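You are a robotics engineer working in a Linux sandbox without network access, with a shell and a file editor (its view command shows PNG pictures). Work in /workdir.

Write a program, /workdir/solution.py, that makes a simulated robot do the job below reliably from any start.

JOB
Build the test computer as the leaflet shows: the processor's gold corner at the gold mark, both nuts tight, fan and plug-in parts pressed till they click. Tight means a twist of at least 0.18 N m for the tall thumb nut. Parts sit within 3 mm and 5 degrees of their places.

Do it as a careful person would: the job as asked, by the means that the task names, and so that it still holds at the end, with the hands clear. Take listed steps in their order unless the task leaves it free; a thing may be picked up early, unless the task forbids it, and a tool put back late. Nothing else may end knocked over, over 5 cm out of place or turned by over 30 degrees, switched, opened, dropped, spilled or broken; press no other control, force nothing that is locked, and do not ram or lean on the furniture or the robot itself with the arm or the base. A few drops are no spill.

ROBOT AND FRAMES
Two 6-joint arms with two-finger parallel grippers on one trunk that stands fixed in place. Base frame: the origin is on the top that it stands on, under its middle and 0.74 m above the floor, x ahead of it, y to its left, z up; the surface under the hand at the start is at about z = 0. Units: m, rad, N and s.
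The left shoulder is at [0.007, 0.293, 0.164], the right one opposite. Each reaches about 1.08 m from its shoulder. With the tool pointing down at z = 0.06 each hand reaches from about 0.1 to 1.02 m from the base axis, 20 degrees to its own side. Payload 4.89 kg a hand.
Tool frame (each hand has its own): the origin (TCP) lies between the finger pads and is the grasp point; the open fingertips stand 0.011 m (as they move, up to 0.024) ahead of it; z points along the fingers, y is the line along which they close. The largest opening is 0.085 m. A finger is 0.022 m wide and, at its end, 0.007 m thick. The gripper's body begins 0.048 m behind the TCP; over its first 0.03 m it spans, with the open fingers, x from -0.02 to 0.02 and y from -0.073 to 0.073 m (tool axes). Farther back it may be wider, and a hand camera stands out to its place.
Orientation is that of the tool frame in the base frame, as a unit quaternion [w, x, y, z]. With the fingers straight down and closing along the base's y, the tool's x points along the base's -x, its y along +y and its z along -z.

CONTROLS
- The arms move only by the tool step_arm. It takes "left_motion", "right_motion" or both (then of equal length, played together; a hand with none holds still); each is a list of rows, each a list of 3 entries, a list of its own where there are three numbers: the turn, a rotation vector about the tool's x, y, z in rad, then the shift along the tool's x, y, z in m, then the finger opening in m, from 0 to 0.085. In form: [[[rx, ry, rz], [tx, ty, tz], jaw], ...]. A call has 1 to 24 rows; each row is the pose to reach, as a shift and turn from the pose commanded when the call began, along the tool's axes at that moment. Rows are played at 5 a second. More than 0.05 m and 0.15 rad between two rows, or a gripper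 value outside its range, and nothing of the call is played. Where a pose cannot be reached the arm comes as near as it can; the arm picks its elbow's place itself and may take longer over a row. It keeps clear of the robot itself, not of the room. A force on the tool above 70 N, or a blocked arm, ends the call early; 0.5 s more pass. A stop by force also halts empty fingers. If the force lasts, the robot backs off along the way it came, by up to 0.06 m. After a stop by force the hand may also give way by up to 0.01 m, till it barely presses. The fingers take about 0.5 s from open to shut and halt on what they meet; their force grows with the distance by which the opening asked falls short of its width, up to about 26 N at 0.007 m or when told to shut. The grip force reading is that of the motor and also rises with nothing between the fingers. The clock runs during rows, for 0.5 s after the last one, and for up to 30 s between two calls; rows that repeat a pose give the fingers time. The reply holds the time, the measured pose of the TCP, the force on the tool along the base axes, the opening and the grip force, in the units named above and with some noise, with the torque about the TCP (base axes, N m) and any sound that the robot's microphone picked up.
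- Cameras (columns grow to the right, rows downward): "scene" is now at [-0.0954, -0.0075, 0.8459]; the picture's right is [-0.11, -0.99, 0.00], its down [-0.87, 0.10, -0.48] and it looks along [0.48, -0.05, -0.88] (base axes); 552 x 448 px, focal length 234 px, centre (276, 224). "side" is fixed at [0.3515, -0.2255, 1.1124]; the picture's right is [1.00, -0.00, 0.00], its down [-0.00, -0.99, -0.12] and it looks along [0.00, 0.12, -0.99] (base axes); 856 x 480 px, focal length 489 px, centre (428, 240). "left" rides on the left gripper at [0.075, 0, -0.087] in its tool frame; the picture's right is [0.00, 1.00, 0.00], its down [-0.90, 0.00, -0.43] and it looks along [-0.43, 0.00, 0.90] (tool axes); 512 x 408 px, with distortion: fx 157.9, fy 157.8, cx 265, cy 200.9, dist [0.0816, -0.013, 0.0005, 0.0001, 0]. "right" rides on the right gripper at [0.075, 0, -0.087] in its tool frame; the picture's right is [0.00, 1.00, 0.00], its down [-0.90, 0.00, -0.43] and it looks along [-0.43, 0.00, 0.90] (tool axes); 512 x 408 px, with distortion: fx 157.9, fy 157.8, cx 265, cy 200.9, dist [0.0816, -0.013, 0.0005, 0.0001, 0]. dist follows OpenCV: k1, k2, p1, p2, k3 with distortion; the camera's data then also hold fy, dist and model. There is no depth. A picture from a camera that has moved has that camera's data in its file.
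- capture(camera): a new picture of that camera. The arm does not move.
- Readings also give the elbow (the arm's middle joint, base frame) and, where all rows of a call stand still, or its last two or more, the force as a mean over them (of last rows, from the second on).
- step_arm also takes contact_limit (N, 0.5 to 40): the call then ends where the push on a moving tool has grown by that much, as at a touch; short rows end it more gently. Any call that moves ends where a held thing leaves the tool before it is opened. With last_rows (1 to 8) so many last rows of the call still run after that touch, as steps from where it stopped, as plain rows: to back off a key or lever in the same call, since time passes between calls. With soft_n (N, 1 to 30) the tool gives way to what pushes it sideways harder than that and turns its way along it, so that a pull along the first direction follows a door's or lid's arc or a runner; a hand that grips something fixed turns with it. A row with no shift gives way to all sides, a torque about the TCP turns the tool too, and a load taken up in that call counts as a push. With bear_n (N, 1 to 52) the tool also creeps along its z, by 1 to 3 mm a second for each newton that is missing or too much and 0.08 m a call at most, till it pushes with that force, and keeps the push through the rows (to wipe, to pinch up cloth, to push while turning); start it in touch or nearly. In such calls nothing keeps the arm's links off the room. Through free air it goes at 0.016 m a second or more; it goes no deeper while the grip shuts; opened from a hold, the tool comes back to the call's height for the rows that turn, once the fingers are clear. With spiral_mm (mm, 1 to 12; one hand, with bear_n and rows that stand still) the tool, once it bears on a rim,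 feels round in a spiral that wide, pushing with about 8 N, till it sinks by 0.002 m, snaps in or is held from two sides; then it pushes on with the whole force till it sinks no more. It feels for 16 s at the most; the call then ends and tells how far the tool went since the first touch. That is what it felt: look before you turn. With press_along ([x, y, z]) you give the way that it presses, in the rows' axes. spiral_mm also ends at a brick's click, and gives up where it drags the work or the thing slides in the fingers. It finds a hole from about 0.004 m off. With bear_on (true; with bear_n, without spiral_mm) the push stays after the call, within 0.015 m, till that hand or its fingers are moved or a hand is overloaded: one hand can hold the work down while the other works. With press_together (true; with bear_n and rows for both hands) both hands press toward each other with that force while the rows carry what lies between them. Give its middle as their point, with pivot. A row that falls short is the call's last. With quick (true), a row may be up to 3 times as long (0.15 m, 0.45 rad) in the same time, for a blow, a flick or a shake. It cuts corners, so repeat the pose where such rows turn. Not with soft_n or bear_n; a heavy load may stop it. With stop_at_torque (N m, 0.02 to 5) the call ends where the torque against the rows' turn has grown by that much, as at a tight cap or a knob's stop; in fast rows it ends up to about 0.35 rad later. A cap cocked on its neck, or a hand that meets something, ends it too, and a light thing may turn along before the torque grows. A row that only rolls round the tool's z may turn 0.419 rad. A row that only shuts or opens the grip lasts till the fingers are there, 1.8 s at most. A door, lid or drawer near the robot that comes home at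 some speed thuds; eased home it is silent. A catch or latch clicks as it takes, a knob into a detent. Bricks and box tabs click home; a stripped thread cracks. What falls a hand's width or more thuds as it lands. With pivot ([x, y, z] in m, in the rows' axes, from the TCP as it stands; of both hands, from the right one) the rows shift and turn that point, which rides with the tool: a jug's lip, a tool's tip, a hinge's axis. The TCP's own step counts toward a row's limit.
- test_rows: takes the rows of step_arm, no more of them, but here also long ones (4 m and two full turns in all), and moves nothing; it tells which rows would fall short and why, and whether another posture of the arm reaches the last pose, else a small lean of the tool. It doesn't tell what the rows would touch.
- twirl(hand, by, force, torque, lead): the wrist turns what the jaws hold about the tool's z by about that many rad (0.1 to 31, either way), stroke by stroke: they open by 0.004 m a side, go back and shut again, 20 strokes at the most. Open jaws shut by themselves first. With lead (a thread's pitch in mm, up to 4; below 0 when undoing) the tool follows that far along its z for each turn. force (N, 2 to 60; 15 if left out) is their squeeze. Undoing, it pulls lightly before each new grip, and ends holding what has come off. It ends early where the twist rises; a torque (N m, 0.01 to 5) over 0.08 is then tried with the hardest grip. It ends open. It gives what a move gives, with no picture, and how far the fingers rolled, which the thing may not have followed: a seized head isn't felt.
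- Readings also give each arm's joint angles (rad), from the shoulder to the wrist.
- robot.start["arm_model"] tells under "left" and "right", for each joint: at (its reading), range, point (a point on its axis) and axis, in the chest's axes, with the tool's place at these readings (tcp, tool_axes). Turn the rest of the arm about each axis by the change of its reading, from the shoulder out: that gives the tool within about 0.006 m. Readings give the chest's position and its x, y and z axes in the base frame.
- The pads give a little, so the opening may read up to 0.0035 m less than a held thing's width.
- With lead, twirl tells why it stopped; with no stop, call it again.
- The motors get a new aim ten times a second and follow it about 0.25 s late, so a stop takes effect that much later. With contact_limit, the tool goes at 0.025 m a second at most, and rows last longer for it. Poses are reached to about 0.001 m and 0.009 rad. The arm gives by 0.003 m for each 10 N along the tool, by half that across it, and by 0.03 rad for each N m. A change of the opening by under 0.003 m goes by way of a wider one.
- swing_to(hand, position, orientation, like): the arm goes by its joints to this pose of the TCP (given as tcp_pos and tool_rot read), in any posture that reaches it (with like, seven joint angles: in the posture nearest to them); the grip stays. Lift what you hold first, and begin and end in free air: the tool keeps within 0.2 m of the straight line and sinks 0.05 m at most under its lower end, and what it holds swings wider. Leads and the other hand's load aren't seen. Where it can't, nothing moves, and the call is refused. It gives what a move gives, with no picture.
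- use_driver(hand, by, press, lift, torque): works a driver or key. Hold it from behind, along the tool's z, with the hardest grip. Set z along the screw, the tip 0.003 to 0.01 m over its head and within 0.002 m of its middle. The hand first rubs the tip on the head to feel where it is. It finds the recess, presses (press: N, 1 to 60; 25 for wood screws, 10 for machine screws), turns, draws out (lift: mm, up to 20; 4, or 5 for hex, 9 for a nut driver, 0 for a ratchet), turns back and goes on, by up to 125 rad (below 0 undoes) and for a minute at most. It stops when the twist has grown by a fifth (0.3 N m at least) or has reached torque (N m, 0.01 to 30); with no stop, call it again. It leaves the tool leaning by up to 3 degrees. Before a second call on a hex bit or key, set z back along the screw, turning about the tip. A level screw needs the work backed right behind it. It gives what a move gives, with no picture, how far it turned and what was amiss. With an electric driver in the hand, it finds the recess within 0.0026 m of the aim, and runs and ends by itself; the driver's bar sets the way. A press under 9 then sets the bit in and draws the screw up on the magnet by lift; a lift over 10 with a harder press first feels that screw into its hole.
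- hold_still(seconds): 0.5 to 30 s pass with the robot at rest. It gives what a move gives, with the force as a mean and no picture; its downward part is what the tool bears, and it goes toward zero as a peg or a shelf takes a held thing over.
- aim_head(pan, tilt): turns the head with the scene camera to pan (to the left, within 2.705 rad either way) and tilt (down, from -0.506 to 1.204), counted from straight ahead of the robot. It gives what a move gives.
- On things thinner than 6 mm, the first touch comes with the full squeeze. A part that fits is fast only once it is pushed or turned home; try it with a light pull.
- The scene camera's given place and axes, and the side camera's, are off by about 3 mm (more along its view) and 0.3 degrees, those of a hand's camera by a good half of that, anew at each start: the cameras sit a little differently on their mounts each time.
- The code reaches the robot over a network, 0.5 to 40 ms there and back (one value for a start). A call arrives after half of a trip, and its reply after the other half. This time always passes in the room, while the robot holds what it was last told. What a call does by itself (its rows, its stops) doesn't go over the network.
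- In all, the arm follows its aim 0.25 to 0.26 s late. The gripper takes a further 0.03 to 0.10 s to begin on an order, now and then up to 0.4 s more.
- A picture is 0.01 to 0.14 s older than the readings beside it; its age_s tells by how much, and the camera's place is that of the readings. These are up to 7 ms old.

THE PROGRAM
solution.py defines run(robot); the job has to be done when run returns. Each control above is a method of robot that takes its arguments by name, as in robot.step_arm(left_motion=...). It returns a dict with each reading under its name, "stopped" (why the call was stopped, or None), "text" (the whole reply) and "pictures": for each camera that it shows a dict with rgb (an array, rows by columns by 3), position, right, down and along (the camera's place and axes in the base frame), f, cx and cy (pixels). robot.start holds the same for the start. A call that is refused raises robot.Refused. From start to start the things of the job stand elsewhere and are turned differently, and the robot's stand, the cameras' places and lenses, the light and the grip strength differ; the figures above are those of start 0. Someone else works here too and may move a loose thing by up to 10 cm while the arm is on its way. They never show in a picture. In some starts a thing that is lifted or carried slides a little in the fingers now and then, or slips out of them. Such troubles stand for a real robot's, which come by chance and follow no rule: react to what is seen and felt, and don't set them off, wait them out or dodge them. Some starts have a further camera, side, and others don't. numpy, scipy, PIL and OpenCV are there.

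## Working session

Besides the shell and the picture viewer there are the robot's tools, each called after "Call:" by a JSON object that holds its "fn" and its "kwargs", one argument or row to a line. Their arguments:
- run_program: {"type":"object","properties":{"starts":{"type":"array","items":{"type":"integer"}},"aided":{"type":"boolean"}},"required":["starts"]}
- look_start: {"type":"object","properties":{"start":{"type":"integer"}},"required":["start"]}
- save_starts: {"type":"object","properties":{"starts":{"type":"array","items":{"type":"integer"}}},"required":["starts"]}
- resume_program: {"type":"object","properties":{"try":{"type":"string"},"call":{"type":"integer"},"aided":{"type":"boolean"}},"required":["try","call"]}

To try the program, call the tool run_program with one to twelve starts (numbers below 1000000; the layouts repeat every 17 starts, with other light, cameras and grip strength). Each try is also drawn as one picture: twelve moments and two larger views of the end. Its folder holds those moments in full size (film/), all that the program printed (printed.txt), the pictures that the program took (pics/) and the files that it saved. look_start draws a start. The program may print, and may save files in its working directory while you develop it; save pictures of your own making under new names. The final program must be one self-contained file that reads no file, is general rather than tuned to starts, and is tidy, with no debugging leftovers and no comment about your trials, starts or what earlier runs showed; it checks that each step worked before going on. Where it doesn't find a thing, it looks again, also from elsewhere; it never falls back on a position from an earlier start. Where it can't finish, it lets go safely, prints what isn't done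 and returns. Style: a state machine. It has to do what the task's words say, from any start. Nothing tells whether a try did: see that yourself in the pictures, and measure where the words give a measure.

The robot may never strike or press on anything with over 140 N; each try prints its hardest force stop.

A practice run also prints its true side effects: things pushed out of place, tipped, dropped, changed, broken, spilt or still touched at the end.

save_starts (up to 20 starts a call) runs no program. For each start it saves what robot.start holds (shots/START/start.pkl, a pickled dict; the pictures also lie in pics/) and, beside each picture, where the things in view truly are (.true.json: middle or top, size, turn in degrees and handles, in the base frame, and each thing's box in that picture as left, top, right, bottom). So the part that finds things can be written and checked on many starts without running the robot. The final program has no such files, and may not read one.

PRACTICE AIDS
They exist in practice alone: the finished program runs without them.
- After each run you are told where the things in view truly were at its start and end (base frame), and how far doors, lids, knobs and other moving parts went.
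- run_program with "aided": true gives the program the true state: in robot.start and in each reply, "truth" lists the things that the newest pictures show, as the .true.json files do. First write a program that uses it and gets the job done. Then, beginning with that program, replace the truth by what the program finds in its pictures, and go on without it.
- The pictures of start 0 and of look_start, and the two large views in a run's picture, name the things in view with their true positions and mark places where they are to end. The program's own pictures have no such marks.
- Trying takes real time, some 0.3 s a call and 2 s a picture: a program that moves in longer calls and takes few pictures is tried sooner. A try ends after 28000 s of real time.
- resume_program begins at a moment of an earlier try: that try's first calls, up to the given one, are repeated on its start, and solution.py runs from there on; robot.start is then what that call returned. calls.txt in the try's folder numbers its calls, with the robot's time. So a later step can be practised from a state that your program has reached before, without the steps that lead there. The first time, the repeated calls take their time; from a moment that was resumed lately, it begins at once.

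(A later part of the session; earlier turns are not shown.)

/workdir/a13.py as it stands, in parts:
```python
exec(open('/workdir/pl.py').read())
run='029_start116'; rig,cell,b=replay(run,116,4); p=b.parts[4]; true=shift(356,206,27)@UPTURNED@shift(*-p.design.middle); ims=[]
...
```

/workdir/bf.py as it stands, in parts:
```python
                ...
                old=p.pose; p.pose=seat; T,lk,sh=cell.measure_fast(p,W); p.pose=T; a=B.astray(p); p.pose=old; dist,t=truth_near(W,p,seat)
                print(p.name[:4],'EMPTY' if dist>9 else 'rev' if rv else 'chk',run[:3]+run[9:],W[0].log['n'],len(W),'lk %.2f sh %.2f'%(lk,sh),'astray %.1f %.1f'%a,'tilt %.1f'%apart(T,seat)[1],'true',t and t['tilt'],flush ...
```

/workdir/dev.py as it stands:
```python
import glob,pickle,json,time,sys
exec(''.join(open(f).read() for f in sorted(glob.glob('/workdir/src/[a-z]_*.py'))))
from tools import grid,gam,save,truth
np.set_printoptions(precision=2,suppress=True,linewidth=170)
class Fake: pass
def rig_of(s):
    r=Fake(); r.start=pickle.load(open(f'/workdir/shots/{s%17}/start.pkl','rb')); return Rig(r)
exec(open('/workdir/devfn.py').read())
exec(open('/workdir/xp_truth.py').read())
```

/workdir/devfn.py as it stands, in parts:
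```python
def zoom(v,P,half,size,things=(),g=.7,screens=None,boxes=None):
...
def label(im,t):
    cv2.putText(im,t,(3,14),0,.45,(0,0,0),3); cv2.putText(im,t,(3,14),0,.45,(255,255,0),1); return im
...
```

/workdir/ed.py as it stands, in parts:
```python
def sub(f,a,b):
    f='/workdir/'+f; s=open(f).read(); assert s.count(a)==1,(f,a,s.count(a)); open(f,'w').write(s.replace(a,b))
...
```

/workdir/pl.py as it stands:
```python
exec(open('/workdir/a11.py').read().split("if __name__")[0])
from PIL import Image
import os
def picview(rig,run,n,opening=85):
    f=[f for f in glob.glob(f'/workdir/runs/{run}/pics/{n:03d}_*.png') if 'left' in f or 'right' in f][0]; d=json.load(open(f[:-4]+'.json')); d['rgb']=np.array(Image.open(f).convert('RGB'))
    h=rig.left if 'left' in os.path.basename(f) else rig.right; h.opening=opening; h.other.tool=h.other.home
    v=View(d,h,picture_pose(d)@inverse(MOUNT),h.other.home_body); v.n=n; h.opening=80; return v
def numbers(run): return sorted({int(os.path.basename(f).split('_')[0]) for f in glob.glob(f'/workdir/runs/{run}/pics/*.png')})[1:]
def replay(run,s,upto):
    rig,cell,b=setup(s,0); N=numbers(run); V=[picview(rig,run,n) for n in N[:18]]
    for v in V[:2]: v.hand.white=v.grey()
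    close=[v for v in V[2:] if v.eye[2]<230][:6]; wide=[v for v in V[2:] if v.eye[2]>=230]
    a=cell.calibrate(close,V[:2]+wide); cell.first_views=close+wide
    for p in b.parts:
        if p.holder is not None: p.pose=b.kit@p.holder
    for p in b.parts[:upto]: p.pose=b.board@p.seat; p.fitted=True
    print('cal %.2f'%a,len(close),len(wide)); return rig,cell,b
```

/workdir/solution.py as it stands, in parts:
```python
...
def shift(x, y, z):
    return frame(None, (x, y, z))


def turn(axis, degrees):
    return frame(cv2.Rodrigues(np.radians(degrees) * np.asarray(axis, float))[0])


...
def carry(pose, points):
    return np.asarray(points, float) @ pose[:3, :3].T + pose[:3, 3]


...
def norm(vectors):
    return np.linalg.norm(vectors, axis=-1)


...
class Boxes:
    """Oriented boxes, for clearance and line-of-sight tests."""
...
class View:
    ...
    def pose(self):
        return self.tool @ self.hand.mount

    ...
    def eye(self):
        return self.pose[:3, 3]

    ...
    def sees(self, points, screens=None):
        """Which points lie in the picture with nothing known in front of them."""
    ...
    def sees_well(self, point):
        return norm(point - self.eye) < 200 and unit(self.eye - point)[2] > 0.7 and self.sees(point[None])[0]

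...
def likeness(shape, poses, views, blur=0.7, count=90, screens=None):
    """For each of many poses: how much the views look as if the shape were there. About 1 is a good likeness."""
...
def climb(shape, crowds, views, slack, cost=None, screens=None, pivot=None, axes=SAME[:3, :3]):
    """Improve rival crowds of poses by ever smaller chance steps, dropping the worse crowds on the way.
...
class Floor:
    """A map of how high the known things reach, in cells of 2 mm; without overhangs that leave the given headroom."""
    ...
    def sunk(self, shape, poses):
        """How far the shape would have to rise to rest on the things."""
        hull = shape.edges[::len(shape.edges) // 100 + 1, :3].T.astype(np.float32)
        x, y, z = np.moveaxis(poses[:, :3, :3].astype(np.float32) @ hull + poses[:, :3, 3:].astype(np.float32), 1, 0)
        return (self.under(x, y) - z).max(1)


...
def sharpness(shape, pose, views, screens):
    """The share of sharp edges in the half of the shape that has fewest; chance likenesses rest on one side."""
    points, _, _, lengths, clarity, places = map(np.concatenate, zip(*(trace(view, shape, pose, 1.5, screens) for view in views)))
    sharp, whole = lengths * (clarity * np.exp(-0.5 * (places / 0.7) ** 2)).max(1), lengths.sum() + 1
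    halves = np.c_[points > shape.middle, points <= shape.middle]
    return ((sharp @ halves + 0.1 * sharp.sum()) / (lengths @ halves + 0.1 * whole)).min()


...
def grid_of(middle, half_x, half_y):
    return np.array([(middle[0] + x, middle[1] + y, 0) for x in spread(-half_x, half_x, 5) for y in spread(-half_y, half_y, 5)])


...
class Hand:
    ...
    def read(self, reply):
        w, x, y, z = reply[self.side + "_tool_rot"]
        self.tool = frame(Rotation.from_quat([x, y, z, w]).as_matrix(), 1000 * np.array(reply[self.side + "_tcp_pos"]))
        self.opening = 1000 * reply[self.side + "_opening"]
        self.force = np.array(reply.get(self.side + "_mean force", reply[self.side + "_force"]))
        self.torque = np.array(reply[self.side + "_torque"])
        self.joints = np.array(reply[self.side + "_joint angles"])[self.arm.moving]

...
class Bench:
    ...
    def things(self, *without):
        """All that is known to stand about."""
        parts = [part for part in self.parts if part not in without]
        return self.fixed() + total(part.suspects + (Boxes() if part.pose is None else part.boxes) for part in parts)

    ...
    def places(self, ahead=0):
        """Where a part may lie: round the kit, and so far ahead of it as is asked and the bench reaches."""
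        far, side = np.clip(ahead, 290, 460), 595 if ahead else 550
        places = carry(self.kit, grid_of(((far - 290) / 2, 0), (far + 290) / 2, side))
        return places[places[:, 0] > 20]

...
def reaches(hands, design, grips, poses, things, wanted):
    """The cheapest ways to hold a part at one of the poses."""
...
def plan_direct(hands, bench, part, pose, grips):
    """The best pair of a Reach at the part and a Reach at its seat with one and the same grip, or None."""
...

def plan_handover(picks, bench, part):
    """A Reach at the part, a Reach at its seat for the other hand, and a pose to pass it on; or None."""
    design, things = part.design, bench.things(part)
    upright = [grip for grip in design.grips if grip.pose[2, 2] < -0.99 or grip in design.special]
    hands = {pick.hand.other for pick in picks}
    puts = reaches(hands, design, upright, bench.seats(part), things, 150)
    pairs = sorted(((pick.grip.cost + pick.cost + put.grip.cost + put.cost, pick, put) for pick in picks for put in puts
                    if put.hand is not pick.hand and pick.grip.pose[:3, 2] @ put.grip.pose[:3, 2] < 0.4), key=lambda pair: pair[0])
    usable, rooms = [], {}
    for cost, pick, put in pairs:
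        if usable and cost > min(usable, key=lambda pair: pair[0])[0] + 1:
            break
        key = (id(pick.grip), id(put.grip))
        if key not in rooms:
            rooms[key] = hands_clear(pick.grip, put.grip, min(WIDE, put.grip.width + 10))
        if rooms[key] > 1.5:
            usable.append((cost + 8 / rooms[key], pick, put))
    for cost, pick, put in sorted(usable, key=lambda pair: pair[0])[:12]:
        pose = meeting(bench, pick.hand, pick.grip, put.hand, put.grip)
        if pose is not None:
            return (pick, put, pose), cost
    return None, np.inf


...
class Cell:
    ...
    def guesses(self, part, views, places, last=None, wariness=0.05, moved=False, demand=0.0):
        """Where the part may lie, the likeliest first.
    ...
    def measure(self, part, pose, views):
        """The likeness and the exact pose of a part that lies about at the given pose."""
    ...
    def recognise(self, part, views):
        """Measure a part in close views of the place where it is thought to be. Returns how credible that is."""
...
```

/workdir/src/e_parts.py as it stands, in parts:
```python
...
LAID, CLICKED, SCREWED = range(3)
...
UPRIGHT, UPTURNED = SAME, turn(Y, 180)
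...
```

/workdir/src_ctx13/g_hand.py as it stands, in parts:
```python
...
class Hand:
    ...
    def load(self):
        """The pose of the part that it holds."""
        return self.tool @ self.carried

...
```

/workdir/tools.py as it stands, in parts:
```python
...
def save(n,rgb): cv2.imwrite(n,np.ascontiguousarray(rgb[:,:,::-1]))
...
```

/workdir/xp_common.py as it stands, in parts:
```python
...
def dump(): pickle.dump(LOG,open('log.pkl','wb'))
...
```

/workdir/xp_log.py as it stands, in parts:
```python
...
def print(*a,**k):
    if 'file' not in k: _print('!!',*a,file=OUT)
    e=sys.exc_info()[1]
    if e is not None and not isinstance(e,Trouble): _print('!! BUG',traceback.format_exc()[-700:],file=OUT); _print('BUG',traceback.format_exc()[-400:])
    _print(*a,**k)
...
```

View /workdir/v/a.png

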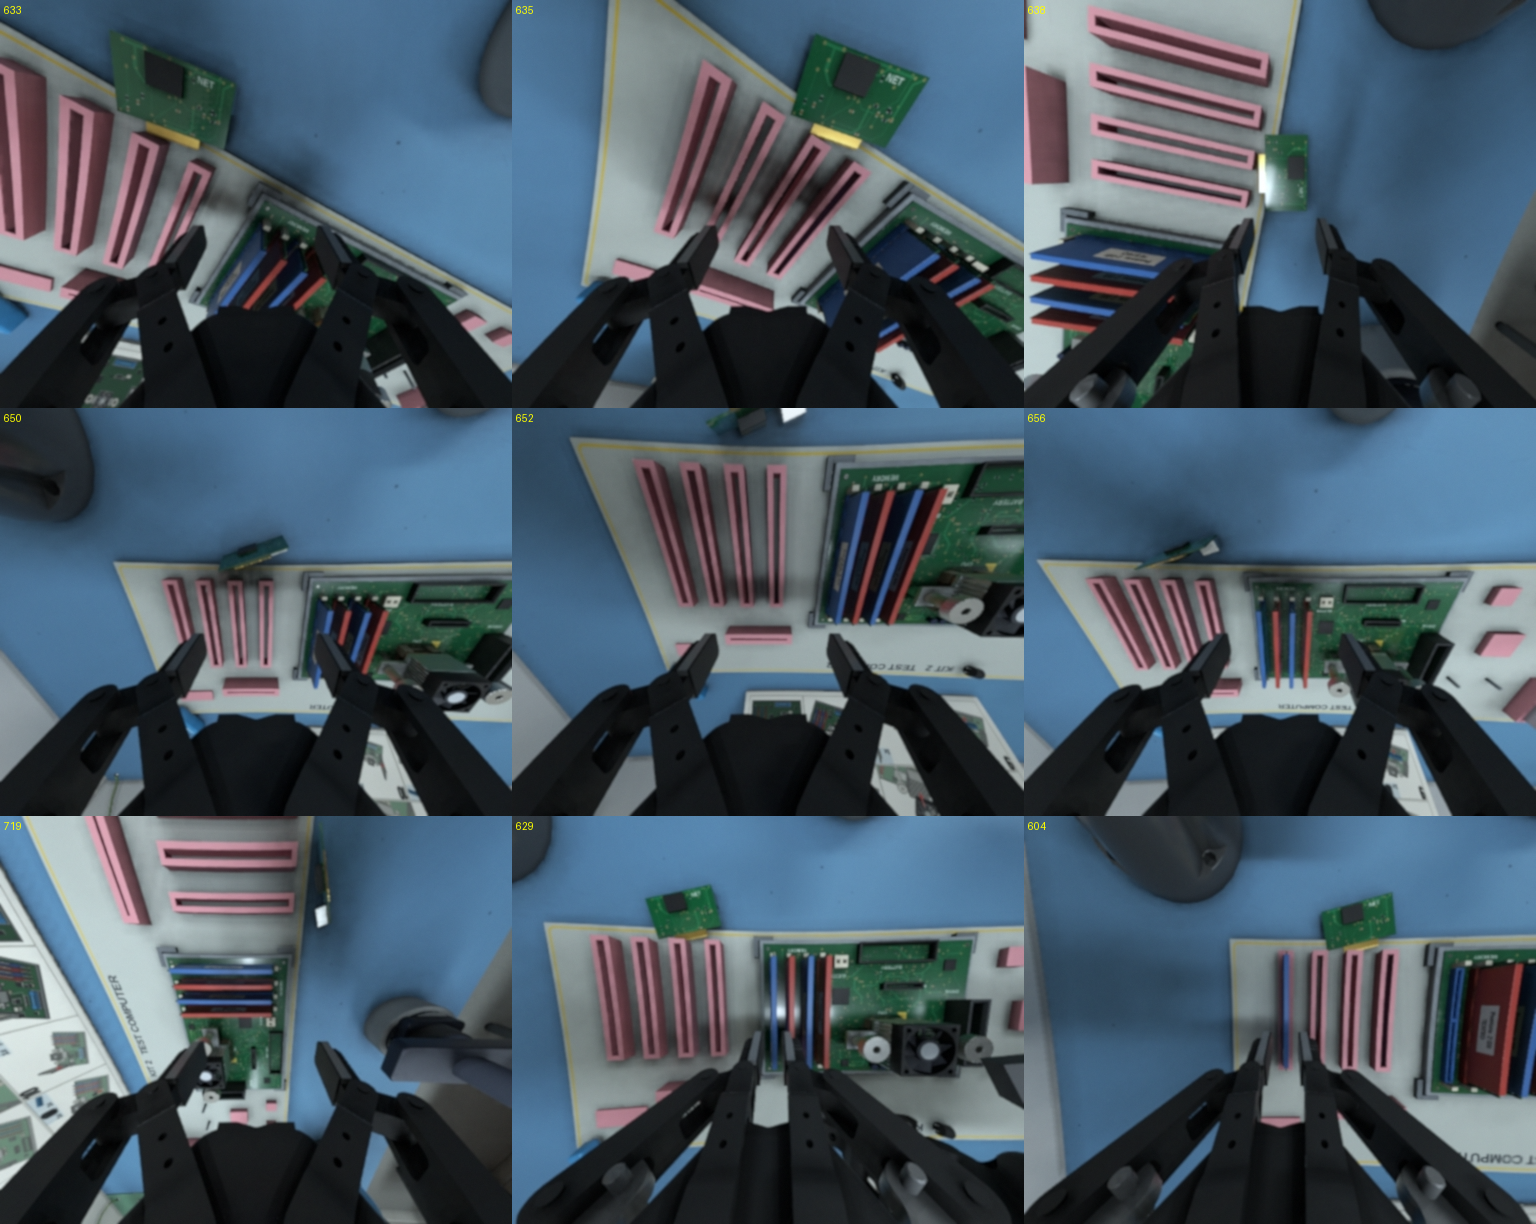

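```bash
cd /workdir && cat src/e_parts.py; grep -n "def card_shape" -A10 src/d_models.py; sed -n 120,214p src/f_find.py
```

```text
# ----------------------------------------------------------------------------
# The parts, and the ways to hold them
# ----------------------------------------------------------------------------

def flat_holds(xs, ys, zs, across="xy"):
    """Places to pinch a box; the jaws close along each hold's y."""
    whole = block(xs, ys, zs)
    ways = {"x": turn(Z, 90), "y": SAME, "z": turn(X, 90)}
    return total(Boxes(whole.poses @ ways[axis], abs(whole.halves @ ways[axis][:3, :3])) for axis in across)


def round_holds(radius, zs):
    return total(block((-1, 1), (-radius, radius), zs).at(turn(Z, angle)) for angle in range(0, 180, 15))


class Grip:
    """The tool's pose in the part's frame; the width, middle and depth of what it pinches; a cost for weak or lopsided holds."""

    def __init__(self, pose, width, core, bite=0.0, cost=0.0, taken=False, rough=False):
        self.pose, self.width, self.core, self.bite, self.cost = pose, width, core, bite, cost
        self.rough = rough  # not on two flat faces: the part may turn as the fingers shut
        self.taken = taken  # a hand has this grip already, so less room will do


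def grips_on(pose, half, middle):
    section = np.array([(x, 0, z) for x in spread(-half[0], half[0], 1) for z in spread(-half[2], half[2], 1)])
    width = round(2 * half[1], 1)
    for square, slant in itertools.product((0, 90, 180, 270), (0, -20, 20, 45)):
        facing = pose @ turn(Y, square + slant)
        points = carry(turn(Y, -square - slant), section)
        side = points[:, 0].max()
        offsets = list(np.linspace(10 - side, side - 10, 1 + 2 * min(3, int((side - 10) / 5)))) if side > 15 else [0]
        for offset in offsets + ([-side - 5, side + 5] if 4 < side < 15 else []):
            strip = points[abs(points[:, 0] - offset) < 11]
            entry = strip[:, 2].min() - 0.5
            for depth in (2.5, 4, 6, 8.5, 12, 17, 24):
                touched = strip[strip[:, 2] < entry + depth]
                breadth, _, bite = np.ptp(touched, axis=0) + 1
                if depth < bite + 4.5:
                    lever = carry(inverse(facing), middle) - touched.mean(0)
                    cost = (0.12 * abs(slant) + 0.12 * abs(lever[0]) + 0.04 * abs(lever[2]) + 20 / depth + 4 / bite
                            + 15 / np.hypot(breadth, bite) + 0.15 * (depth - bite))
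                    tool = facing @ shift(offset, 0, entry + depth - tip_depth(width))
                    yield from (Grip(tool @ turn(Z, flip), width, pose[:3, 3], bite, cost) for flip in (0, 180))


def corner_grips(width, depth, cost):
    """Slanted grips on a square plate with only the corners of the fingers, which reach down to the given depth."""
    tool = shift(0, 0, depth) @ DOWN @ turn(Y, 45) @ shift(11, 0, -tip_depth(width))
    return [Grip(turn(Z, yaw) @ tool, width, np.array([0, 0, depth + 2.3]), cost=cost) for yaw in (0, 90, 180, 270)]


LAID, CLICKED, SCREWED = range(3)


class Design:
    """A kind of part.

    holds: where it may be pinched; turns: under how many turns about its upright it is the same;
    rests: how it may lie, the likeliest first; fastening: what keeps it in its seat;
    lead: how far above its seat it may first touch; entered: below which height it is past the rim;
    leeway: how far its top may be beside its place; rolls: whether it is round about its upright;
    leans: whether it can lean along x and y in its socket; guises: turns about its middle that hardly change its looks;
    special: further grips.
    """

    def __init__(self, shape, holds, turns, rests, fastening, lead, entered, leeway=3.5, rolls=False, leans=(0, 0), guises=(), special=()):
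        self.shape, self.holds, self.rests, self.fastening = shape, holds, rests, fastening
        self.lead, self.entered, self.leeway, self.rolls, self.special = lead, entered, leeway, rolls, list(special)
        self.turns = [turn(Z, 360 * k / turns) for k in range(turns)]
        self.middle, self.size = shape.middle, shape.size
        self.guises = [shift(*self.middle) @ guise @ shift(*-self.middle) for guise in guises]
        body = shape.boxes.poses[0]
        self.flips = [body @ turn(axis, 180) @ inverse(body) for axis in (X, Y)] if len(rests) > 1 and not rolls else []
        self.foot = np.array([(i, j, 0) for i, j in CORNERS]) * 0.35 * self.size
        self.top = (self.middle + self.size / 2) * Z
        self.crown = self.top + self.foot * (not rolls)
        self.leans = np.array([*leans, 0], bool)

    def grips(self):
        every = [grip for pose, half in zip(self.holds.poses, self.holds.halves) for grip in grips_on(pose, half, self.middle)]
        for grip in every:
            if self.fastening == CLICKED and grip.pose[2, 2] < -0.55:
                grip.cost += 0.2 * max(0, norm(carry(grip.pose, tip_depth(grip.width) * Z)[:2]) - 8)
        return sorted(every + self.special, key=lambda grip: grip.cost)

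    def leanings(self, poses):
        """For each pose, by how many degrees it is from each of the ways to rest."""
        return np.degrees(np.arccos(np.clip(poses[..., 2, :3] @ np.array(self.rests)[:, 2, :3].T, -1, 1)))

    def from_above(self, width, bite):
        """Upright grips on the middle of its top, turned four ways."""
        tool = shift(*self.top) @ DOWN @ shift(0, 0, bite - tip_depth(width))
        return [Grip(tool @ turn(Z, yaw), width, self.top - Z) for yaw in (0, 90, 180, 270)]


UPRIGHT, UPTURNED = SAME, turn(Y, 180)
ON_EDGE_OR_FLAT = [UPRIGHT, turn(X, 90), turn(X, -90)]
MEMORY_HOLDS = flat_holds(around(0, 126), around(0, 5.8), (7, 33.2), "y") + flat_holds(around(0, 126), around(0, 4), (-0.4, 33.2), "z")
CARD_HOLDS = (flat_holds((-8, 4), (-18, 6), (32, 52), "x")
              + total(flat_holds(around(0, 1.6), ys, (8, 53), "z") for ys in ((25, 40), (-40, -25))))
PROCESSOR_HOLDS = flat_holds(around(0, 37.8), around(0, 37.8), (0, 1.6)) + flat_holds(around(0, 30.8), around(0, 30.8), (1.6, 4.8))
NUT_HEAD = 25.4
STEM_GRIPS = [grip for angle in range(0, 180, 30) for grip in grips_on(shift(0, 0, 11) @ turn(Z, angle), (1, 5.8, 11), 24 * Z)
              if grip.pose[2, 2] > 0.6]

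PROCESSOR = Design(processor_shape(), PROCESSOR_HOLDS, 1, [UPRIGHT, UPTURNED], LAID, 9, 1.8,
                   guises=[turn(Z, 90), turn(Z, 180), turn(Z, 270)], special=corner_grips(37.8, -2, 1) + corner_grips(30.8, 2.1, 5))
COPPER_BLOCK = Design(copper_shape(), flat_holds(around(0, 37.4), around(0, 37.4), (5.5, 8)), 4, [UPRIGHT], LAID, 4, 0.9)
COOLER = Design(cooler_shape(), flat_holds(around(0, 50), around(0, 50), (0, 30)), 2,
                [UPRIGHT, turn(Y, 90), turn(Y, -90), UPTURNED], LAID, 18, 1.8)
NUT = Design(nut_shape(), round_holds(NUT_HEAD / 2, (28, 38)), 12, [UPRIGHT, turn(X, 77), UPTURNED], SCREWED, 11, 7.5,
             rolls=True, special=STEM_GRIPS)
FAN = Design(fan_shape(), flat_holds(around(0, 50), around(0, 50), (0, 15)), 4, [UPRIGHT, UPTURNED], CLICKED, 7, 5.2)
MEMORIES = [Design(memory_shape(colour), MEMORY_HOLDS, 1, ON_EDGE_OR_FLAT + [UPTURNED], CLICKED, 10, 11, 2.8,
                   leans=(0, 1), guises=[turn(Z, 180)]) for colour in (RED, BLUE)]
CARD = Design(card_shape(), CARD_HOLDS, 1, [turn(X, 9) @ turn(Y, -90), turn(Y, 90)], CLICKED, 9, 6.6, 3.8, leans=(1, 0))
BUZZER = Design(buzzer_shape(), round_holds(8.3, (8, 22.4)), 2, [turn(Y, 90), UPTURNED], CLICKED, 8, 4.5, rolls=True, leans=(1, 1),
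                guises=[shift(0, 0, 7.6) @ turn(X, 180)])
BATTERY = Design(battery_shape(), flat_holds(around(0, 18), around(0, 85), (0, 21), "xz"), 2, [UPRIGHT, turn(Y, 90), turn(Y, -90)],
                 LAID, 9, 1.8, guises=[turn(Y, 90), turn(Y, -90), turn(Y, 180)])
DISK = Design(disk_shape(), flat_holds(around(0, 70), around(0, 12), (0, 100), "yx"), 1, ON_EDGE_OR_FLAT, CLICKED, 26, 15, 5.5,
              guises=[turn(X, 180)])


class Part:
    """One part: its seat on the mainboard, its holder if it comes in one, and where it is now (None: not known)."""

    def __init__(self, name, design, seat, holder=None):
        self.name, self.design, self.seat = name, design, shift(*seat)
        self.holder = holder and shift(*holder)
        self.pose = None
        self.origin = None  # where its middle was at first
        self.haunt = None  # where its middle last was for certain
        self.fast = False  # it has clicked, or has been screwed tight
        self.fitted = False
        self.thumbings = 0
        self.decoys = []  # places where something only looked like it, and how much
        self.suspects = Boxes()  # where it may be after all, so that the arms keep away
        self.doubt = 0.0  # grows when it can't be had where it seems to be

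    @property
    def boxes(self):
        return self.design.shape.boxes.at(self.pose)

    @property
    def middle(self):
        return carry(self.pose, self.design.middle)

    @property
    def top(self):
        return self.boxes.bounds()[1][:, 2].max()


def parts_list():
    """The parts in the leaflet's order."""
    memory = zip(MEMORIES * 2, MEMORY_ROWS, (-230, -190, -270, -310))
    return [Part("processor", PROCESSOR, (35, 28, 26), (-65, 190, 18)),
            Part("copper block", COPPER_BLOCK, (35, 28, 31), (-65, 260, 18)),
            Part("cooler", COOLER, (35, 28, 39)),
            *(Part(f"nut {k + 1}", NUT, (x, y, 44)) for k, (x, y) in enumerate(STUDS)),
            Part("fan", FAN, (35, 28, 69)),
            *(Part(f"memory module {k + 1}", design, (2, row, 22), (-15, y, 9)) for k, (design, row, y) in enumerate(memory)),
            Part("network card", CARD, (-30, 45, 22)),
            Part("buzzer", BUZZER, (-61, -32.7, 21)),
            Part("battery", BATTERY, (-71, 35, 20)),
            Part("disk drive", DISK, (27.8, 116.9, 20), (120, 325, 8))]
115:def card_shape():
116-    shape = Shape().box(around(0, 1.6), around(0, 80), (8, 53), GREEN).box(around(0, 1.6), around(0, 40), (0, 8), GOLD)
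117-    return shape.box((-7.8, 4), (-18, 6), (32, 52), DARK).box((-12.4, -0.8), (20, 40), (34, 50), GREY)
118-
119-
120-def pins_shape():
121-    return Shape(1.2, 2.0).cylinder(0, 3.9, 0.9, (0, 7.6), DARK).cylinder(0, -3.9, 0.9, (0, 7.6), DARK)
122-
123-
124-def buzzer_shape():
125-    shape = Shape(1.2, 2.0).cylinder(0, 0, 8.2, (7.6, 22.4), DARK)
    middles = places + (floor.under(places[:, 0], places[:, 1]) + 0.6 * min(shape.size))[:, None] * Z
    hints, witnesses = np.zeros((2, len(places))), np.zeros(len(places))
    for view, counts in zip(views, in_range(shape, middles, views)):
        busy = np.minimum(1, 6 * cv2.blur(abs(view.grain(0.7)), (21, 21)))
        tinted = np.minimum(1, 2 * cv2.blur(view.colours[..., shape.colour].astype(np.float32), (11, 11)))
        layers = np.dstack([busy * tinted, view.clear, cv2.erode(view.clear, np.ones((15, 15)))]).astype(np.float32)
        values = view.sample(layers, view.project(middles)).T
        hints += values[:2] * (200 / norm(middles - view.eye)) ** 3
        witnesses += values[2] * counts
    odds = ((hints[0] / (hints[1] + 0.1)) ** 2 + 1e-4) * np.where(witnesses > 1.5, 1, 1e-6)  # in one view alone, flat things deceive
    count = 15000 + 3 * len(places)

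    shares = np.where(np.arange(len(design.rests)) == usual, 1, 0.3)
    poses = np.array(design.rests)[CHANCE.choice(len(shares), count, p=shares / shares.sum())]
    tilts = CHANCE.normal(size=(count, 3)) * (1, 1, 0) * CHANCE.choice((0, 0, 10, 30), (count, 1))
    spins = Rotation.from_rotvec(CHANCE.uniform(0, 360, (count, 1)) * Z, degrees=True) * Rotation.from_rotvec(tilts, degrees=True)
    poses[:, :3, :3] = spins.as_matrix() @ poses[:, :3, :3]
    poses[:, :3, 3] = places[CHANCE.choice(len(places), count, p=odds / odds.sum())] - poses[:, :3, :3] @ shape.middle
    poses[:, :2, 3] += CHANCE.uniform(-2.5, 2.5, (count, 2))
    poses[:, 2, 3] += np.concatenate([ground.sunk(shape, some) for some, ground
                                      in zip(np.array_split(poses, count // 2000), itertools.cycle((floor, roofs, floor)))])

    scores, middles, crowds = likeness(shape, poses, views, 2.2, 20, things) - cost(poses, 2.2), middles_of(shape, poses), []
    for _ in range(6 + min(20, len(places) // 200)):
        near = np.nonzero(norm(middles - middles[np.argmax(scores)]) < 6 + 0.15 * max(shape.size))[0]
        crowds.append(poses[np.resize(near[np.argsort(-scores[near])], 100)])
        scores[near] -= 0.25

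    def oddness(poses):
        aloft = np.maximum(middles_of(shape, poses)[:, 2] - 30, 0)
        unsupported = np.minimum(abs(floor.sunk(shape, poses)), abs(roofs.sunk(shape, poses)))
        return 0.05 * np.clip(unsupported - 0.7, 0, 8) + 0.006 * aloft + toppling(design, poses) + cost(poses, 1.2)

    return climb(shape, crowds, views, (4, 4, 4, 10, 10, 10), oddness, things)


def best_of(shape, poses, views):
    """The likeness and the pose of the likeliest among many."""
    scores = likeness(shape, np.array(poses), views, 2.2, 120)
    return scores.max(), poses[np.argmax(scores)]


def sharpness(shape, pose, views, screens):
    """The share of sharp edges in the half of the shape that has fewest; chance likenesses rest on one side."""
    points, _, _, lengths, clarity, places = map(np.concatenate, zip(*(trace(view, shape, pose, 1.5, screens) for view in views)))
    sharp, whole = lengths * (clarity * np.exp(-0.5 * (places / 0.7) ** 2)).max(1), lengths.sum() + 1
    halves = np.c_[points > shape.middle, points <= shape.middle]
    return ((sharp @ halves + 0.1 * sharp.sum()) / (lengths @ halves + 0.1 * whole)).min()


def goldness(pose, views):
    """How yellow the processor's gold corner would be at this pose."""
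    colours = [view.sample(view.rgb, view.project(carry(pose, GOLD_CORNER))).mean(0) / view.hand.white + 0.05 for view in views]
    return sum(np.log(red / blue) for red, _, blue in colours)


def legibility(shape, pose, views, screens):
    """Above 0 where the views show print at the places that this pose gives it, below 0 where those are plain."""
    score = 0.0
    for (grid, normal), view in itertools.product(shape.prints, views):
        grid = carry(pose, grid)
        facing = unit(view.eye - grid.mean((0, 1))) @ pose[:3, :3] @ normal
        seen = view.sees(grid.reshape(-1, 3), screens).reshape(grid.shape[:2])
        colours = np.where(seen[..., None], np.log(view.sample(view.rgb, view.project(grid)) + 15), np.nan)
        bends = np.concatenate([norm(one[:-4] - 2 * one[2:-2] + one[4:]).ravel() for one in (colours, colours.swapaxes(0, 1))])
        if facing > 0.15 and np.isfinite(bends).sum() > 10:
            score += facing * seen.mean() * np.clip(np.nanmean(bends) / 0.1 - 1.8, -1, 1)
    return score


def pin_marks(pose, views, screens):
    """From 0 to 1, how clearly the views show two thin lines where this pose has the buzzer's pins, however it has rolled."""
    angles = np.radians(np.arange(0, 360, 10))
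    points = carry(pose, [(3.9 * np.cos(angle), 3.9 * np.sin(angle), z) for angle in angles for z in range(2, 7)])
    marks = 0
    for view in views:
        pixels = view.project(points)
        across = view.project(points + unit(np.cross(pose[:3, 2], points - view.eye))) - pixels
        lines = view.sample(view.rgb, pixels[:, None] + across[:, None] * np.arange(-3, 3.1, 0.5)[:, None], cv2.INTER_CUBIC)
        left, middle, right = lines[:, :5], lines[:, 4:9], lines[:, 8:]
        ridge = np.sqrt(np.maximum(((middle - left) * (middle - right)).mean(-1), 0)) / (middle.mean(-1) + 40)
        seen = view.sees(points, BUZZER.shape.boxes[:1].at(pose) + screens)
        marks += np.where(seen[:, None], np.minimum(ridge / 0.12, 1), 0.3).reshape(len(angles), 5, 5).mean(1).max(1)
    return marks.reshape(2, -1).min(0).max() / len(views)


def levelled(design, pose):
    """The pose turned about its top till the part would rest on level ground."""
    up = pose[:3, :3] @ max((rest[2, :3] for rest in design.rests), key=lambda up: up @ pose[2, :3])
    top = carry(pose, design.middle) + up * (abs(up @ pose[:3, :3]) @ design.size) / 2
    return shift(*top) @ turn(unit(np.cross(up, Z)), np.degrees(np.arccos(min(1, up[2])))) @ shift(*-top) @ pose


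def grid_of(middle, half_x, half_y):
    return np.array([(middle[0] + x, middle[1] + y, 0) for x in spread(-half_x, half_x, 5) for y in spread(-half_y, half_y, 5)])
```

```bash
cd /workdir && python3 - <<'E'
import glob,json,os
import numpy as np
fs=sorted(glob.glob('runs/030_start106/pics/*.json'))
fs=[f for f in fs if 'true' not in f]
for f in fs[50:96]:
    d=json.load(open(f)); print(os.path.basename(f)[:-5],np.round(np.array(d['position'])*1000),np.round(d['along'],1),end=' | ')
E
```

```text
248_left [452. 180. 179.] [-0.2 -0.4 -0.9] | 250_left [314. 189. 191.] [ 0.4 -0.  -0.9] | 261_left [276. -38. 217.] [ 0.4 -0.  -0.9] | 263_left [385. -38. 217.] [ 0.4 -0.  -0.9] | 266_left [384.  70. 219.] [ 0.4  0.  -0.9] | 269_left [274.  72. 217.] [ 0.4  0.  -0.9] | 272_left [331.  14. 199.] [ 0.4  0.  -0.9] | 275_left [334. 134. 199.] [ 0.4  0.  -0.9] | 278_left [281.  74. 212.] [ 0.4 -0.  -0.9] | 290_left [316.  72. 209.] [-0.  -0.4 -0.9] | 291_right [ 377. -108.  128.] [ 0.1  0.9 -0.4] | 340_left [246.  23. 232.] [ 0.4 -0.2 -0.9] | 342_left [239. 388. 172.] [ 0.4 -0.2 -0.9] | 344_left [302. 490. 171.] [ 0.4 -0.2 -0.9] | 347_left [271. 431. 180.] [ 0.1 -0.  -1. ] | 367_left [314.  80. 230.] [ 0.  -0.1 -1. ] | 368_right [281. -75. 149.] [ 0.7  0.6 -0.4] | 379_left [317.  54. 254.] [-0. -0. -1.] | 380_right [281. -75. 149.] [ 0.7  0.6 -0.4] | 385_right [ 243. -156.  174.] [ 0.4  0.  -0.9] | 388_right [ 241. -276.  174.] [ 0.4 -0.  -0.9] | 390_right [ 189. -215.  184.] [ 0.4 -0.  -0.9] | 406_right [209. -42. 174.] [ 0.4  0.  -0.9] | 407_left [319.  88. 142.] [ 0.3 -0.8 -0.5] | 426_right [206. -44. 194.] [ 0.4  0.  -0.9] | 427_left [319.  88. 142.] [ 0.3 -0.8 -0.5] | 432_right [ 240. -116.  174.] [ 0.4  0.  -0.9] | 434_right [ 243. -234.  174.] [ 0.4  0.  -0.9] | 438_right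 [ 191. -175.  193.] [ 0.4  0.  -0.9] | 455_right [209. -62. 186.] [ 0.4  0.  -0.9] | 456_left [340.  34. 123.] [ 0.1 -0.9 -0.5] | 477_right [206. -72. 166.] [ 0.4  0.1 -0.9] | 478_left [340.  34. 123.] [ 0.1 -0.9 -0.5] | 485_right [207. -73. 218.] [ 0.4  0.1 -0.9] | 486_left [340.  34. 123.] [ 0.1 -0.9 -0.5] | 490_right [ 300. -121.  188.] [ 0.4  0.  -0.9] | 492_right [296.  -1. 187.] [ 0.4 -0.  -0.9] | 494_right [ 270. -204.  149.] [ 0.1  0.8 -0.6] | 499_right [ 297. -124.  180.] [ 0.4  0.  -0.9] | 501_right [297.  -3. 182.] [ 0.4 -0.  -0.9] | 504_right [ 203. -110.  189.] [ 0.4  0.2 -0.9] | 515_right [ 300. -122.  178.] [ 0.4 -0.  -0.9] | 518_right [298.  -4. 180.] [ 0.4  0.  -0.9] | 520_right [217.   5. 200.] [ 0.4  0.  -0.9] | 523_right [ 219. -116.  203.] [ 0.4 -0.  -0.9] | 537_right [255. -64. 221.] [ 0.4  0.  -0.9] | 
```

```bash
cd /workdir && cat > a14.py <<'E'
exec(open('/workdir/pl.py').read())
run='030_start106'; rig,cell,b=replay(run,106,5); p=b.parts[5]
seat=b.board@p.seat
ims=[]
for ns in ((379,380),(407,427),(456,486),(492,501),(558,595),(617,630)):
    W=[picview(rig,run,n) for n in ns]
    m,T=cell.measure(p,seat,W)
    print(ns,'%.2f'%m,carry(T,p.design.middle),'tilt %.1f'%np.degrees(np.arccos(T[2,2])),carry(seat,p.design.middle))
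    ims+=[label(zoom(v,carry(seat,p.design.middle),45,380,[],1),str(v.n)) for v in W]
save('v/a.png',np.vstack([np.hstack(ims[:4]),np.hstack(ims[4:8]),np.hstack(ims[8:])]))
E
export OMP_NUM_THREADS=1 OPENBLAS_NUM_THREADS=1; sh mk.sh; timeout 300 python3 a14.py; cp final_v2.py solution.py; sed -n 347,381p runs/030_start106/calls.txt | tr '\n' ';'; cat mk.sh; head -12 a11.py
```

```text
cal 0.67 6 10
(379, 380) 1.05 [315.75  43.61  76.22] tilt 0.0 [315.91  42.55  76.5 ]
(407, 427) 1.23 [316.16  43.72  76.23] tilt 0.0 [315.91  42.55  76.5 ]
(456, 486) 0.00 [316.    42.05  75.89] tilt 0.0 [315.91  42.55  76.5 ]
(492, 501) 1.20 [315.73  44.11  76.4 ] tilt 0.0 [315.91  42.55  76.5 ]
(558, 595) 0.00 [315.91  42.55  76.5 ] tilt 0.0 [315.91  42.55  76.5 ]
(617, 630) 0.00 [316.01  41.7   75.7 ] tilt 1.3 [315.91  42.55  76.5 ]
347 670.4 s capture;348 672.4 s step_arm;349 672.4 s capture;350 674.1 s step_arm;351 675.5 s step_arm;352 676.8 s step_arm;353 678.1 s step_arm;354 679.5 s step_arm;355 680.8 s step_arm;356 682.1 s step_arm;357 683.5 s step_arm;358 685.3 s step_arm;359 686.4 s step_arm;360 688.1 s step_arm;361 690.2 s step_arm;362 692.1 s step_arm;363 693.5 s step_arm;364 697.1 s step_arm;365 697.2 s capture;366 697.2 s capture;367 699.9 s step_arm;368 701.2 s step_arm;369 702.6 s step_arm;370 703.9 s step_arm;371 705.3 s step_arm;372 706.6 s step_arm;373 708.0 s step_arm;374 709.3 s step_arm;375 710.5 s step_arm;376 711.6 s step_arm;377 714.2 s step_arm;378 716.7 s step_arm;379 719.2 s step_arm;380 720.2 s step_arm;381 721.2 s step_arm;cd /workdir; cat src/[a-z]_*.py xp_log.py "$@" > solution.py; python3 -c "compile(open('/workdir/solution.py').read(),'s','exec')"
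exec(open('/workdir/dev.py').read())
def setup(s,upto):
    rig=rig_of(s); cell=Cell.__new__(Cell); cell.rig=rig; cell.hands=rig.hands; b=cell.bench=Bench(); cell.first_views=[]
    T=pickle.load(open('/workdir/truths.pkl','rb'))[s%17]; from_truth(b,T)
    for p in b.parts[:upto]: p.pose=b.board@p.seat; p.fitted=True
    for h in rig.hands: h.tool=h.aim=h.home; h.joints=h.home_joints; h.opening=80
    return rig,cell,b
if __name__=='__main__':
  for s,upto,xy in ((14,4,(372,197)),(14,3,(372,197)),(0,4,(450,100)),(1,4,(430,200))):
    rig,cell,b=setup(s,upto); p=b.parts[upto]; p.pose=shift(*xy,27)@UPTURNED@shift(*-p.design.middle); t=time.time()
    d,c=plan_direct(rig.hands,b,p,p.pose,p.design.grips)
    picks=reaches(rig.hands,p.design,p.design.grips,[p.pose],b.things(p),150)
```

View /workdir/v/a.png

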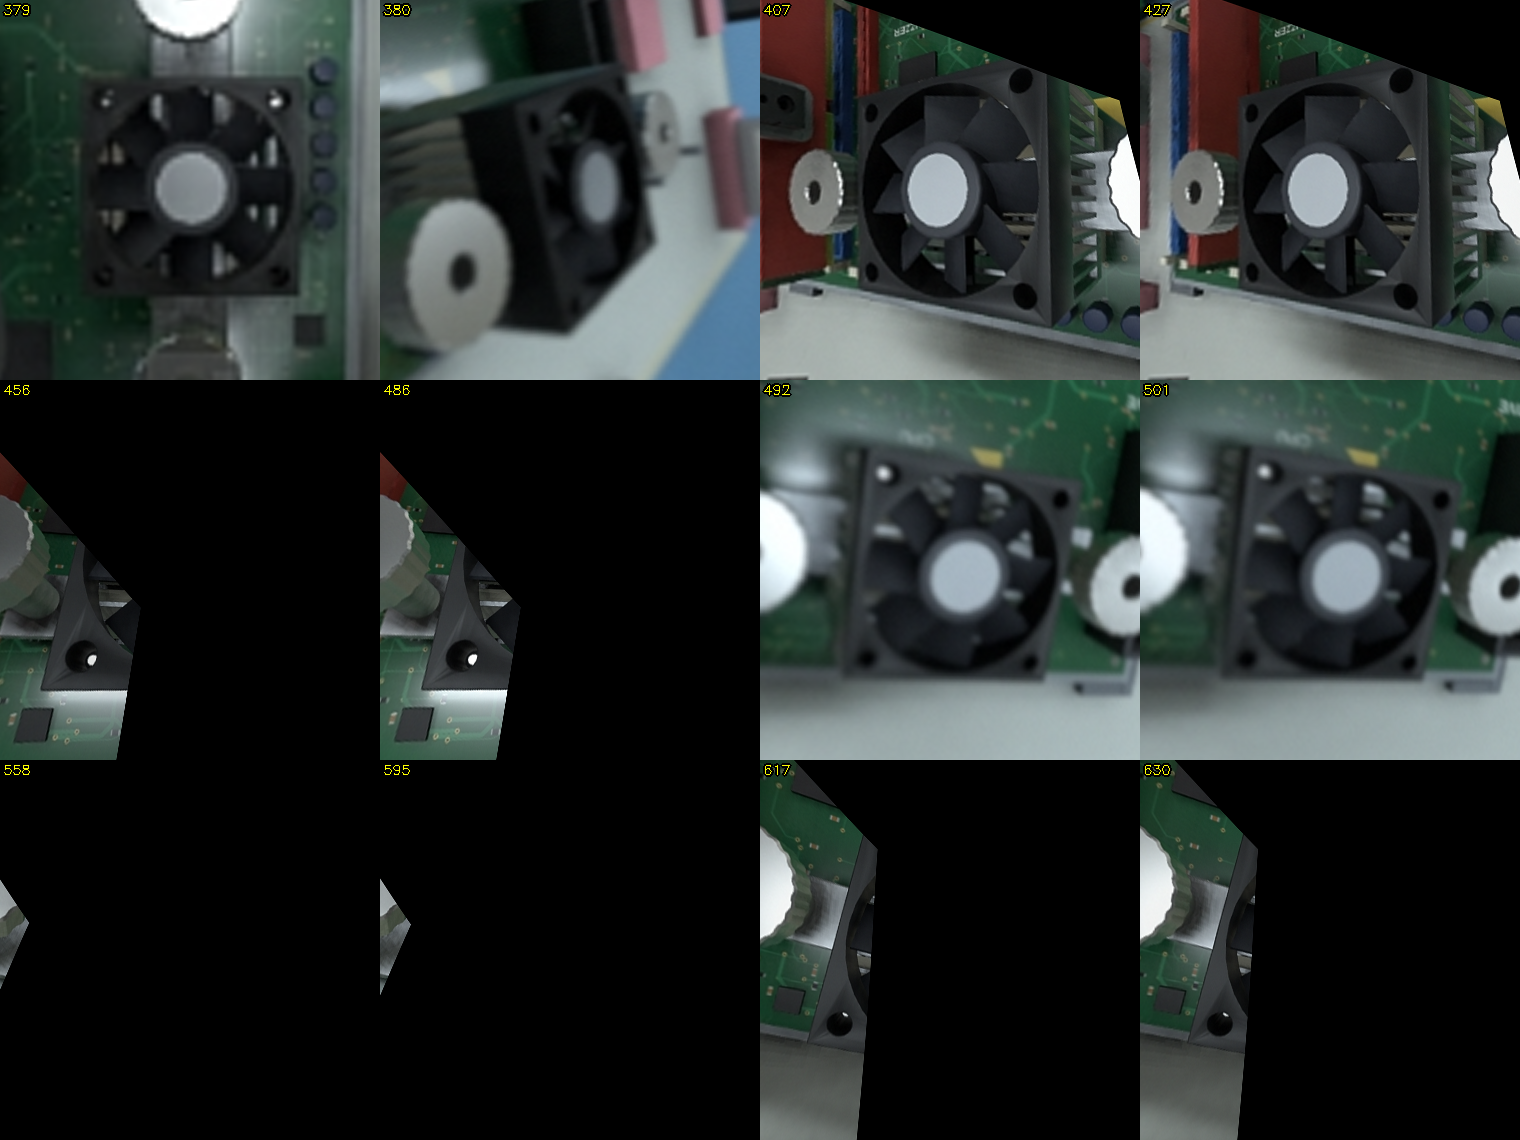

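```bash
cd /workdir && python3 - <<'E'
from ed import *
sub('src/e_parts.py','''[turn(X, 9) @ turn(Y, -90), turn(Y, 90)], CLICKED''','''[turn(X, 9) @ turn(Y, -90), turn(Y, 90), UPTURNED], CLICKED''')
E
grep -n "def toppling" -A14 src/*.py; grep -n "design.rests\|leanings" src/*.py | cut -c1-170
cat > a14.py <<'E'
exec(open('/workdir/pl.py').read())
run='030_start106'; rig,cell,b=replay(run,106,10); p=b.parts[5]
seat=b.board@p.seat
N=numbers(run); print([n for n in N if n>640])
for ns in ((658,660,662),(665,668,671),(677,683,689),(692,694)):
    W=[picview(rig,run,n) for n in ns]
    m,T=cell.measure(p,seat,W)
    print(ns,'%.2f'%m,carry(T,p.design.middle),'tilt %.1f'%np.degrees(np.arccos(T[2,2])),carry(seat,p.design.middle))
p=b.parts[10]; W=[picview(rig,run,n) for n in (650,652,654,656)]
last=shift(162,-207,20)@turn(Z,11)@turn(Y,90)@shift(*-p.design.middle)
G=cell.guesses(p,W,grid_of((190,-130),180,180),last,0.08,True,0.7)
print([(carry(T,p.design.middle).round(0),T[2,:3].round(1)) for T in G])
G2=cell.guesses(p,[picview(rig,run,n) for n in (699,702,705,708,711,715,719,721,724,727)],b.places(240),moved=True,demand=0.63)
print([(carry(T,p.design.middle).round(0),T[2,:3].round(1)) for T in G2])
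G=[T for T in G+G2 if norm(carry(T,p.design.middle)-(164,-190,25))<25]
if G:
    p.pose=G[0]; W=[picview(rig,run,n) for n in (650,656,719)]; print('cred',cell.recognise(p,W),p.middle,p.pose[2,:3])
    save('v/a.png',np.hstack([label(zoom(v,p.middle,55,450,[(p.design.shape,p.pose)],1),str(v.n)) for v in W]))
    t=time.time(); d,c=plan_direct(rig.hands,b,p,p.pose,p.design.grips); print('direct',c,time.time()-t)
    picks=reaches(rig.hands,p.design,p.design.grips,[p.pose],b.things(p),150); print(len(picks),[(k.hand.side,k.grip.pose[:3,2].round(1),k.grip.pose[:3,1].round(1),k.grip.width,round(k.cost+k.grip.cost,1)) for k in picks[:8]])
    h,c=plan_handover(picks,b,p); print('handover',c,time.time()-t)
E
export OMP_NUM_THREADS=1 OPENBLAS_NUM_THREADS=1; sh mk.sh; timeout 400 python3 a14.py; cp final_v2.py solution.py
```

```text
src/f_find.py:107:def toppling(design, poses):
src/f_find.py-108-    """What speaks against poses in which the part would fall over."""
src/f_find.py-109-    return 0 if design.rolls else 0.5 * np.clip(design.leanings(poses).min(-1) / 40 - 1, 0, 1)
src/f_find.py-110-
src/f_find.py-111-
src/f_find.py-112-def search(design, views, things, places, usual, cost):
src/f_find.py-113-    """The likeliest poses of a part that lies at one of the places, each with its merit.
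src/f_find.py-114-
src/f_find.py-115-    usual: the likeliest of its ways to rest; cost: gives what else speaks against poses.
src/f_find.py-116-    """
src/f_find.py-117-    shape = design.shape
src/f_find.py-118-    floor, roofs = Floor(things, min(shape.size)), Floor(things)
src/f_find.py-119-    places = places[floor.under(places[:, 0], places[:, 1]) < 90]
src/f_find.py-120-    middles = places + (floor.under(places[:, 0], places[:, 1]) + 0.6 * min(shape.size))[:, None] * Z
src/f_find.py-121-    hints, witnesses = np.zeros((2, len(places))), np.zeros(len(places))
src/e_parts.py:90:    def leanings(self, poses):
src/f_find.py:109:    return 0 if design.rolls else 0.5 * np.clip(design.leanings(poses).min(-1) / 40 - 1, 0, 1)
src/f_find.py:132:    shares = np.where(np.arange(len(design.rests)) == usual, 1, 0.3)
src/f_find.py:133:    poses = np.array(design.rests)[CHANCE.choice(len(shares), count, p=shares / shares.sum())]
src/f_find.py:208:    up = pose[:3, :3] @ max((rest[2, :3] for rest in design.rests), key=lambda up: up @ pose[2, :3])
src/h_plan.py:380:    rests = [min((rest @ spin for spin in spins), key=lambda rest: pointing(rest)[2]) for rest in design.rests]
src/i_cell.py:121:        usual = 0 if last is None else np.argmin(design.leanings(last))
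src/i_cell.py:125:            costs = wariness * (np.argmin(design.leanings(poses), 1) != usual) + (mast.under(*middles.T[:2]) > 0)
src/i_cell.py:260:            if design.leanings(pose @ flip).min() < 50:
cal 0.67 6 10
[650, 652, 654, 656, 658, 660, 662, 665, 668, 671, 677, 680, 683, 686, 689, 692, 694, 696, 699, 702, 705, 708, 711, 715, 719, 721, 724, 727, 731, 734, 737, 742, 744, 746, 752, 754, 757, 760, 762, 764, 766, 768, 771, 774, 777, 781, 783, 785, 787, 789, 791, 794, 797, 799, 802, 805, 807, 810, 821, 823, 826, 829, 834, 836, 838, 840, 842, 846, 849, 852, 854, 856, 860, 862, 864, 867, 872, 874, 877, 883, 885, 888, 891, 894, 896, 915, 917, 920, 922, 925, 944, 946, 949, 951, 953, 955, 958, 961, 964, 967, 972, 975, 977, 980, 983]
(658, 660, 662) 1.30 [315.74  43.44  76.55] tilt 0.0 [315.91  42.55  76.5 ]
(665, 668, 671) 0.99 [315.6   43.56  76.61] tilt 0.0 [315.91  42.55  76.5 ]
(677, 683, 689) 1.34 [316.01  43.69  76.23] tilt 0.7 [315.91  42.55  76.5 ]
(692, 694) 1.16 [315.77  43.61  76.24] tilt 0.0 [315.91  42.55  76.5 ]
[]
[(array([322., -13.,  25.]), array([1. , 0.1, 0.1])), (array([326., -23.,  42.]), array([ 0.9, -0. , -0.4]))]
```

```bash
cd /workdir && cat > a14.py <<'E'
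exec(open('/workdir/pl.py').read())
run='030_start106'; rig,cell,b=replay(run,106,10); p=b.parts[5]
seat=b.board@p.seat
N=numbers(run)
V={n:picview(rig,run,n) for n in N if n>640}
for n in [n for n in N if n>760]:
    v=V[n]
    if v.sees_well(carry(seat,p.design.top)): print(n,v.eye.round(0),end='; ')
print()
p=b.parts[10]; mid=np.array([164,-190,25.])
good=[n for n,v in V.items() if v.sees(mid[None],Boxes())[0]]
print('card seen in',good)
W=[V[n] for n in good[:6]]
best=[]
for yaw in (18,198):
  for lean in (-25,-12,0,12,25):
    T=shift(*mid)@turn(Z,yaw)@turn(Y,lean)@UPTURNED@shift(*-p.design.middle)
    T=climb(p.design.shape,[T[None]],W,(3,3,3,6,6,6))[0][1]
    m,T=cell.measure(p,T,W); best.append((m,T)); print(yaw,lean,'%.2f'%m,carry(T,p.design.middle),T[2,:3].round(2))
m,T=max(best,key=lambda x:x[0]); print([(v.n,'%.2f'%likeness(p.design.shape,T[None],[v])[0]) for v in W],'sharp',sharpness(p.design.shape,T,W,b.things(p)),'sunk',Floor(b.things(p)).sunk(p.design.shape,T[None]))
pickle.dump(T,open('cardT.pkl','wb'))
ims=[label(zoom(v,mid,55,400,[(p.design.shape,T)],1),str(v.n)) for v in W]
ims+=[ims[0]*0]*(6-len(ims))
save('v/a.png',np.vstack([np.hstack(ims[:3]),np.hstack(ims[3:6])]))
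E
export OMP_NUM_THREADS=1 OPENBLAS_NUM_THREADS=1; sh mk.sh; timeout 400 python3 a14.py; cp final_v2.py solution.py
```

```text
cal 0.67 6 10
762 [306.  45. 178.]; 791 [281.  16. 180.]; 794 [399.  14. 182.]; 799 [309. -44. 174.]; 807 [364. -60. 227.]; 810 [301.  44. 228.]; 821 [262.   9. 197.]; 823 [382.   8. 196.]; 829 [324.  31. 181.]; 834 [391.  65. 260.]; 883 [287.  75. 172.]; 891 [301.  49. 180.]; 894 [304. 126. 214.]; 917 [308.  33. 209.]; 925 [307. 125. 208.]; 946 [307.  35. 208.]; 953 [309. 124. 208.]; 
card seen in [650, 652, 656, 658, 680, 683, 699, 719, 721, 724, 727, 746, 754, 766, 785, 787, 789, 805, 821, 849, 852, 854, 856, 860, 874, 885, 955, 975, 977, 980, 983]
18 -25 0.41 [ 164.53 -190.7    24.7 ] [ 0.24 -0.01 -0.97]
18 -12 0.40 [ 164.53 -190.71   24.7 ] [ 0.24 -0.01 -0.97]
18 0 0.37 [ 165.04 -190.2    25.74] [ 0.26 -0.04 -0.96]
18 12 0.40 [ 164.54 -190.69   24.7 ] [ 0.24 -0.01 -0.97]
18 25 0.40 [ 164.53 -190.71   24.69] [ 0.24 -0.01 -0.97]
198 -25 0.12 [ 156.66 -193.36   26.6 ] [-0.24  0.01 -0.97]
198 -12 0.01 [ 162.27 -190.36   26.68] [ 0. -0. -1.]
198 0 0.03 [ 168.44 -182.63   30.03] [ 0.17  0.02 -0.99]
198 12 0.06 [ 167.   -187.25   29.61] [ 0.17  0.08 -0.98]
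198 25 0.05 [ 167.41 -183.01   29.39] [ 0.19  0.06 -0.98]
[(650, '0.33'), (652, '0.43'), (656, '0.34'), (658, '0.19'), (680, '0.32'), (683, '0.65')] sharp 0.48988334243286885 sunk [0.96]
```

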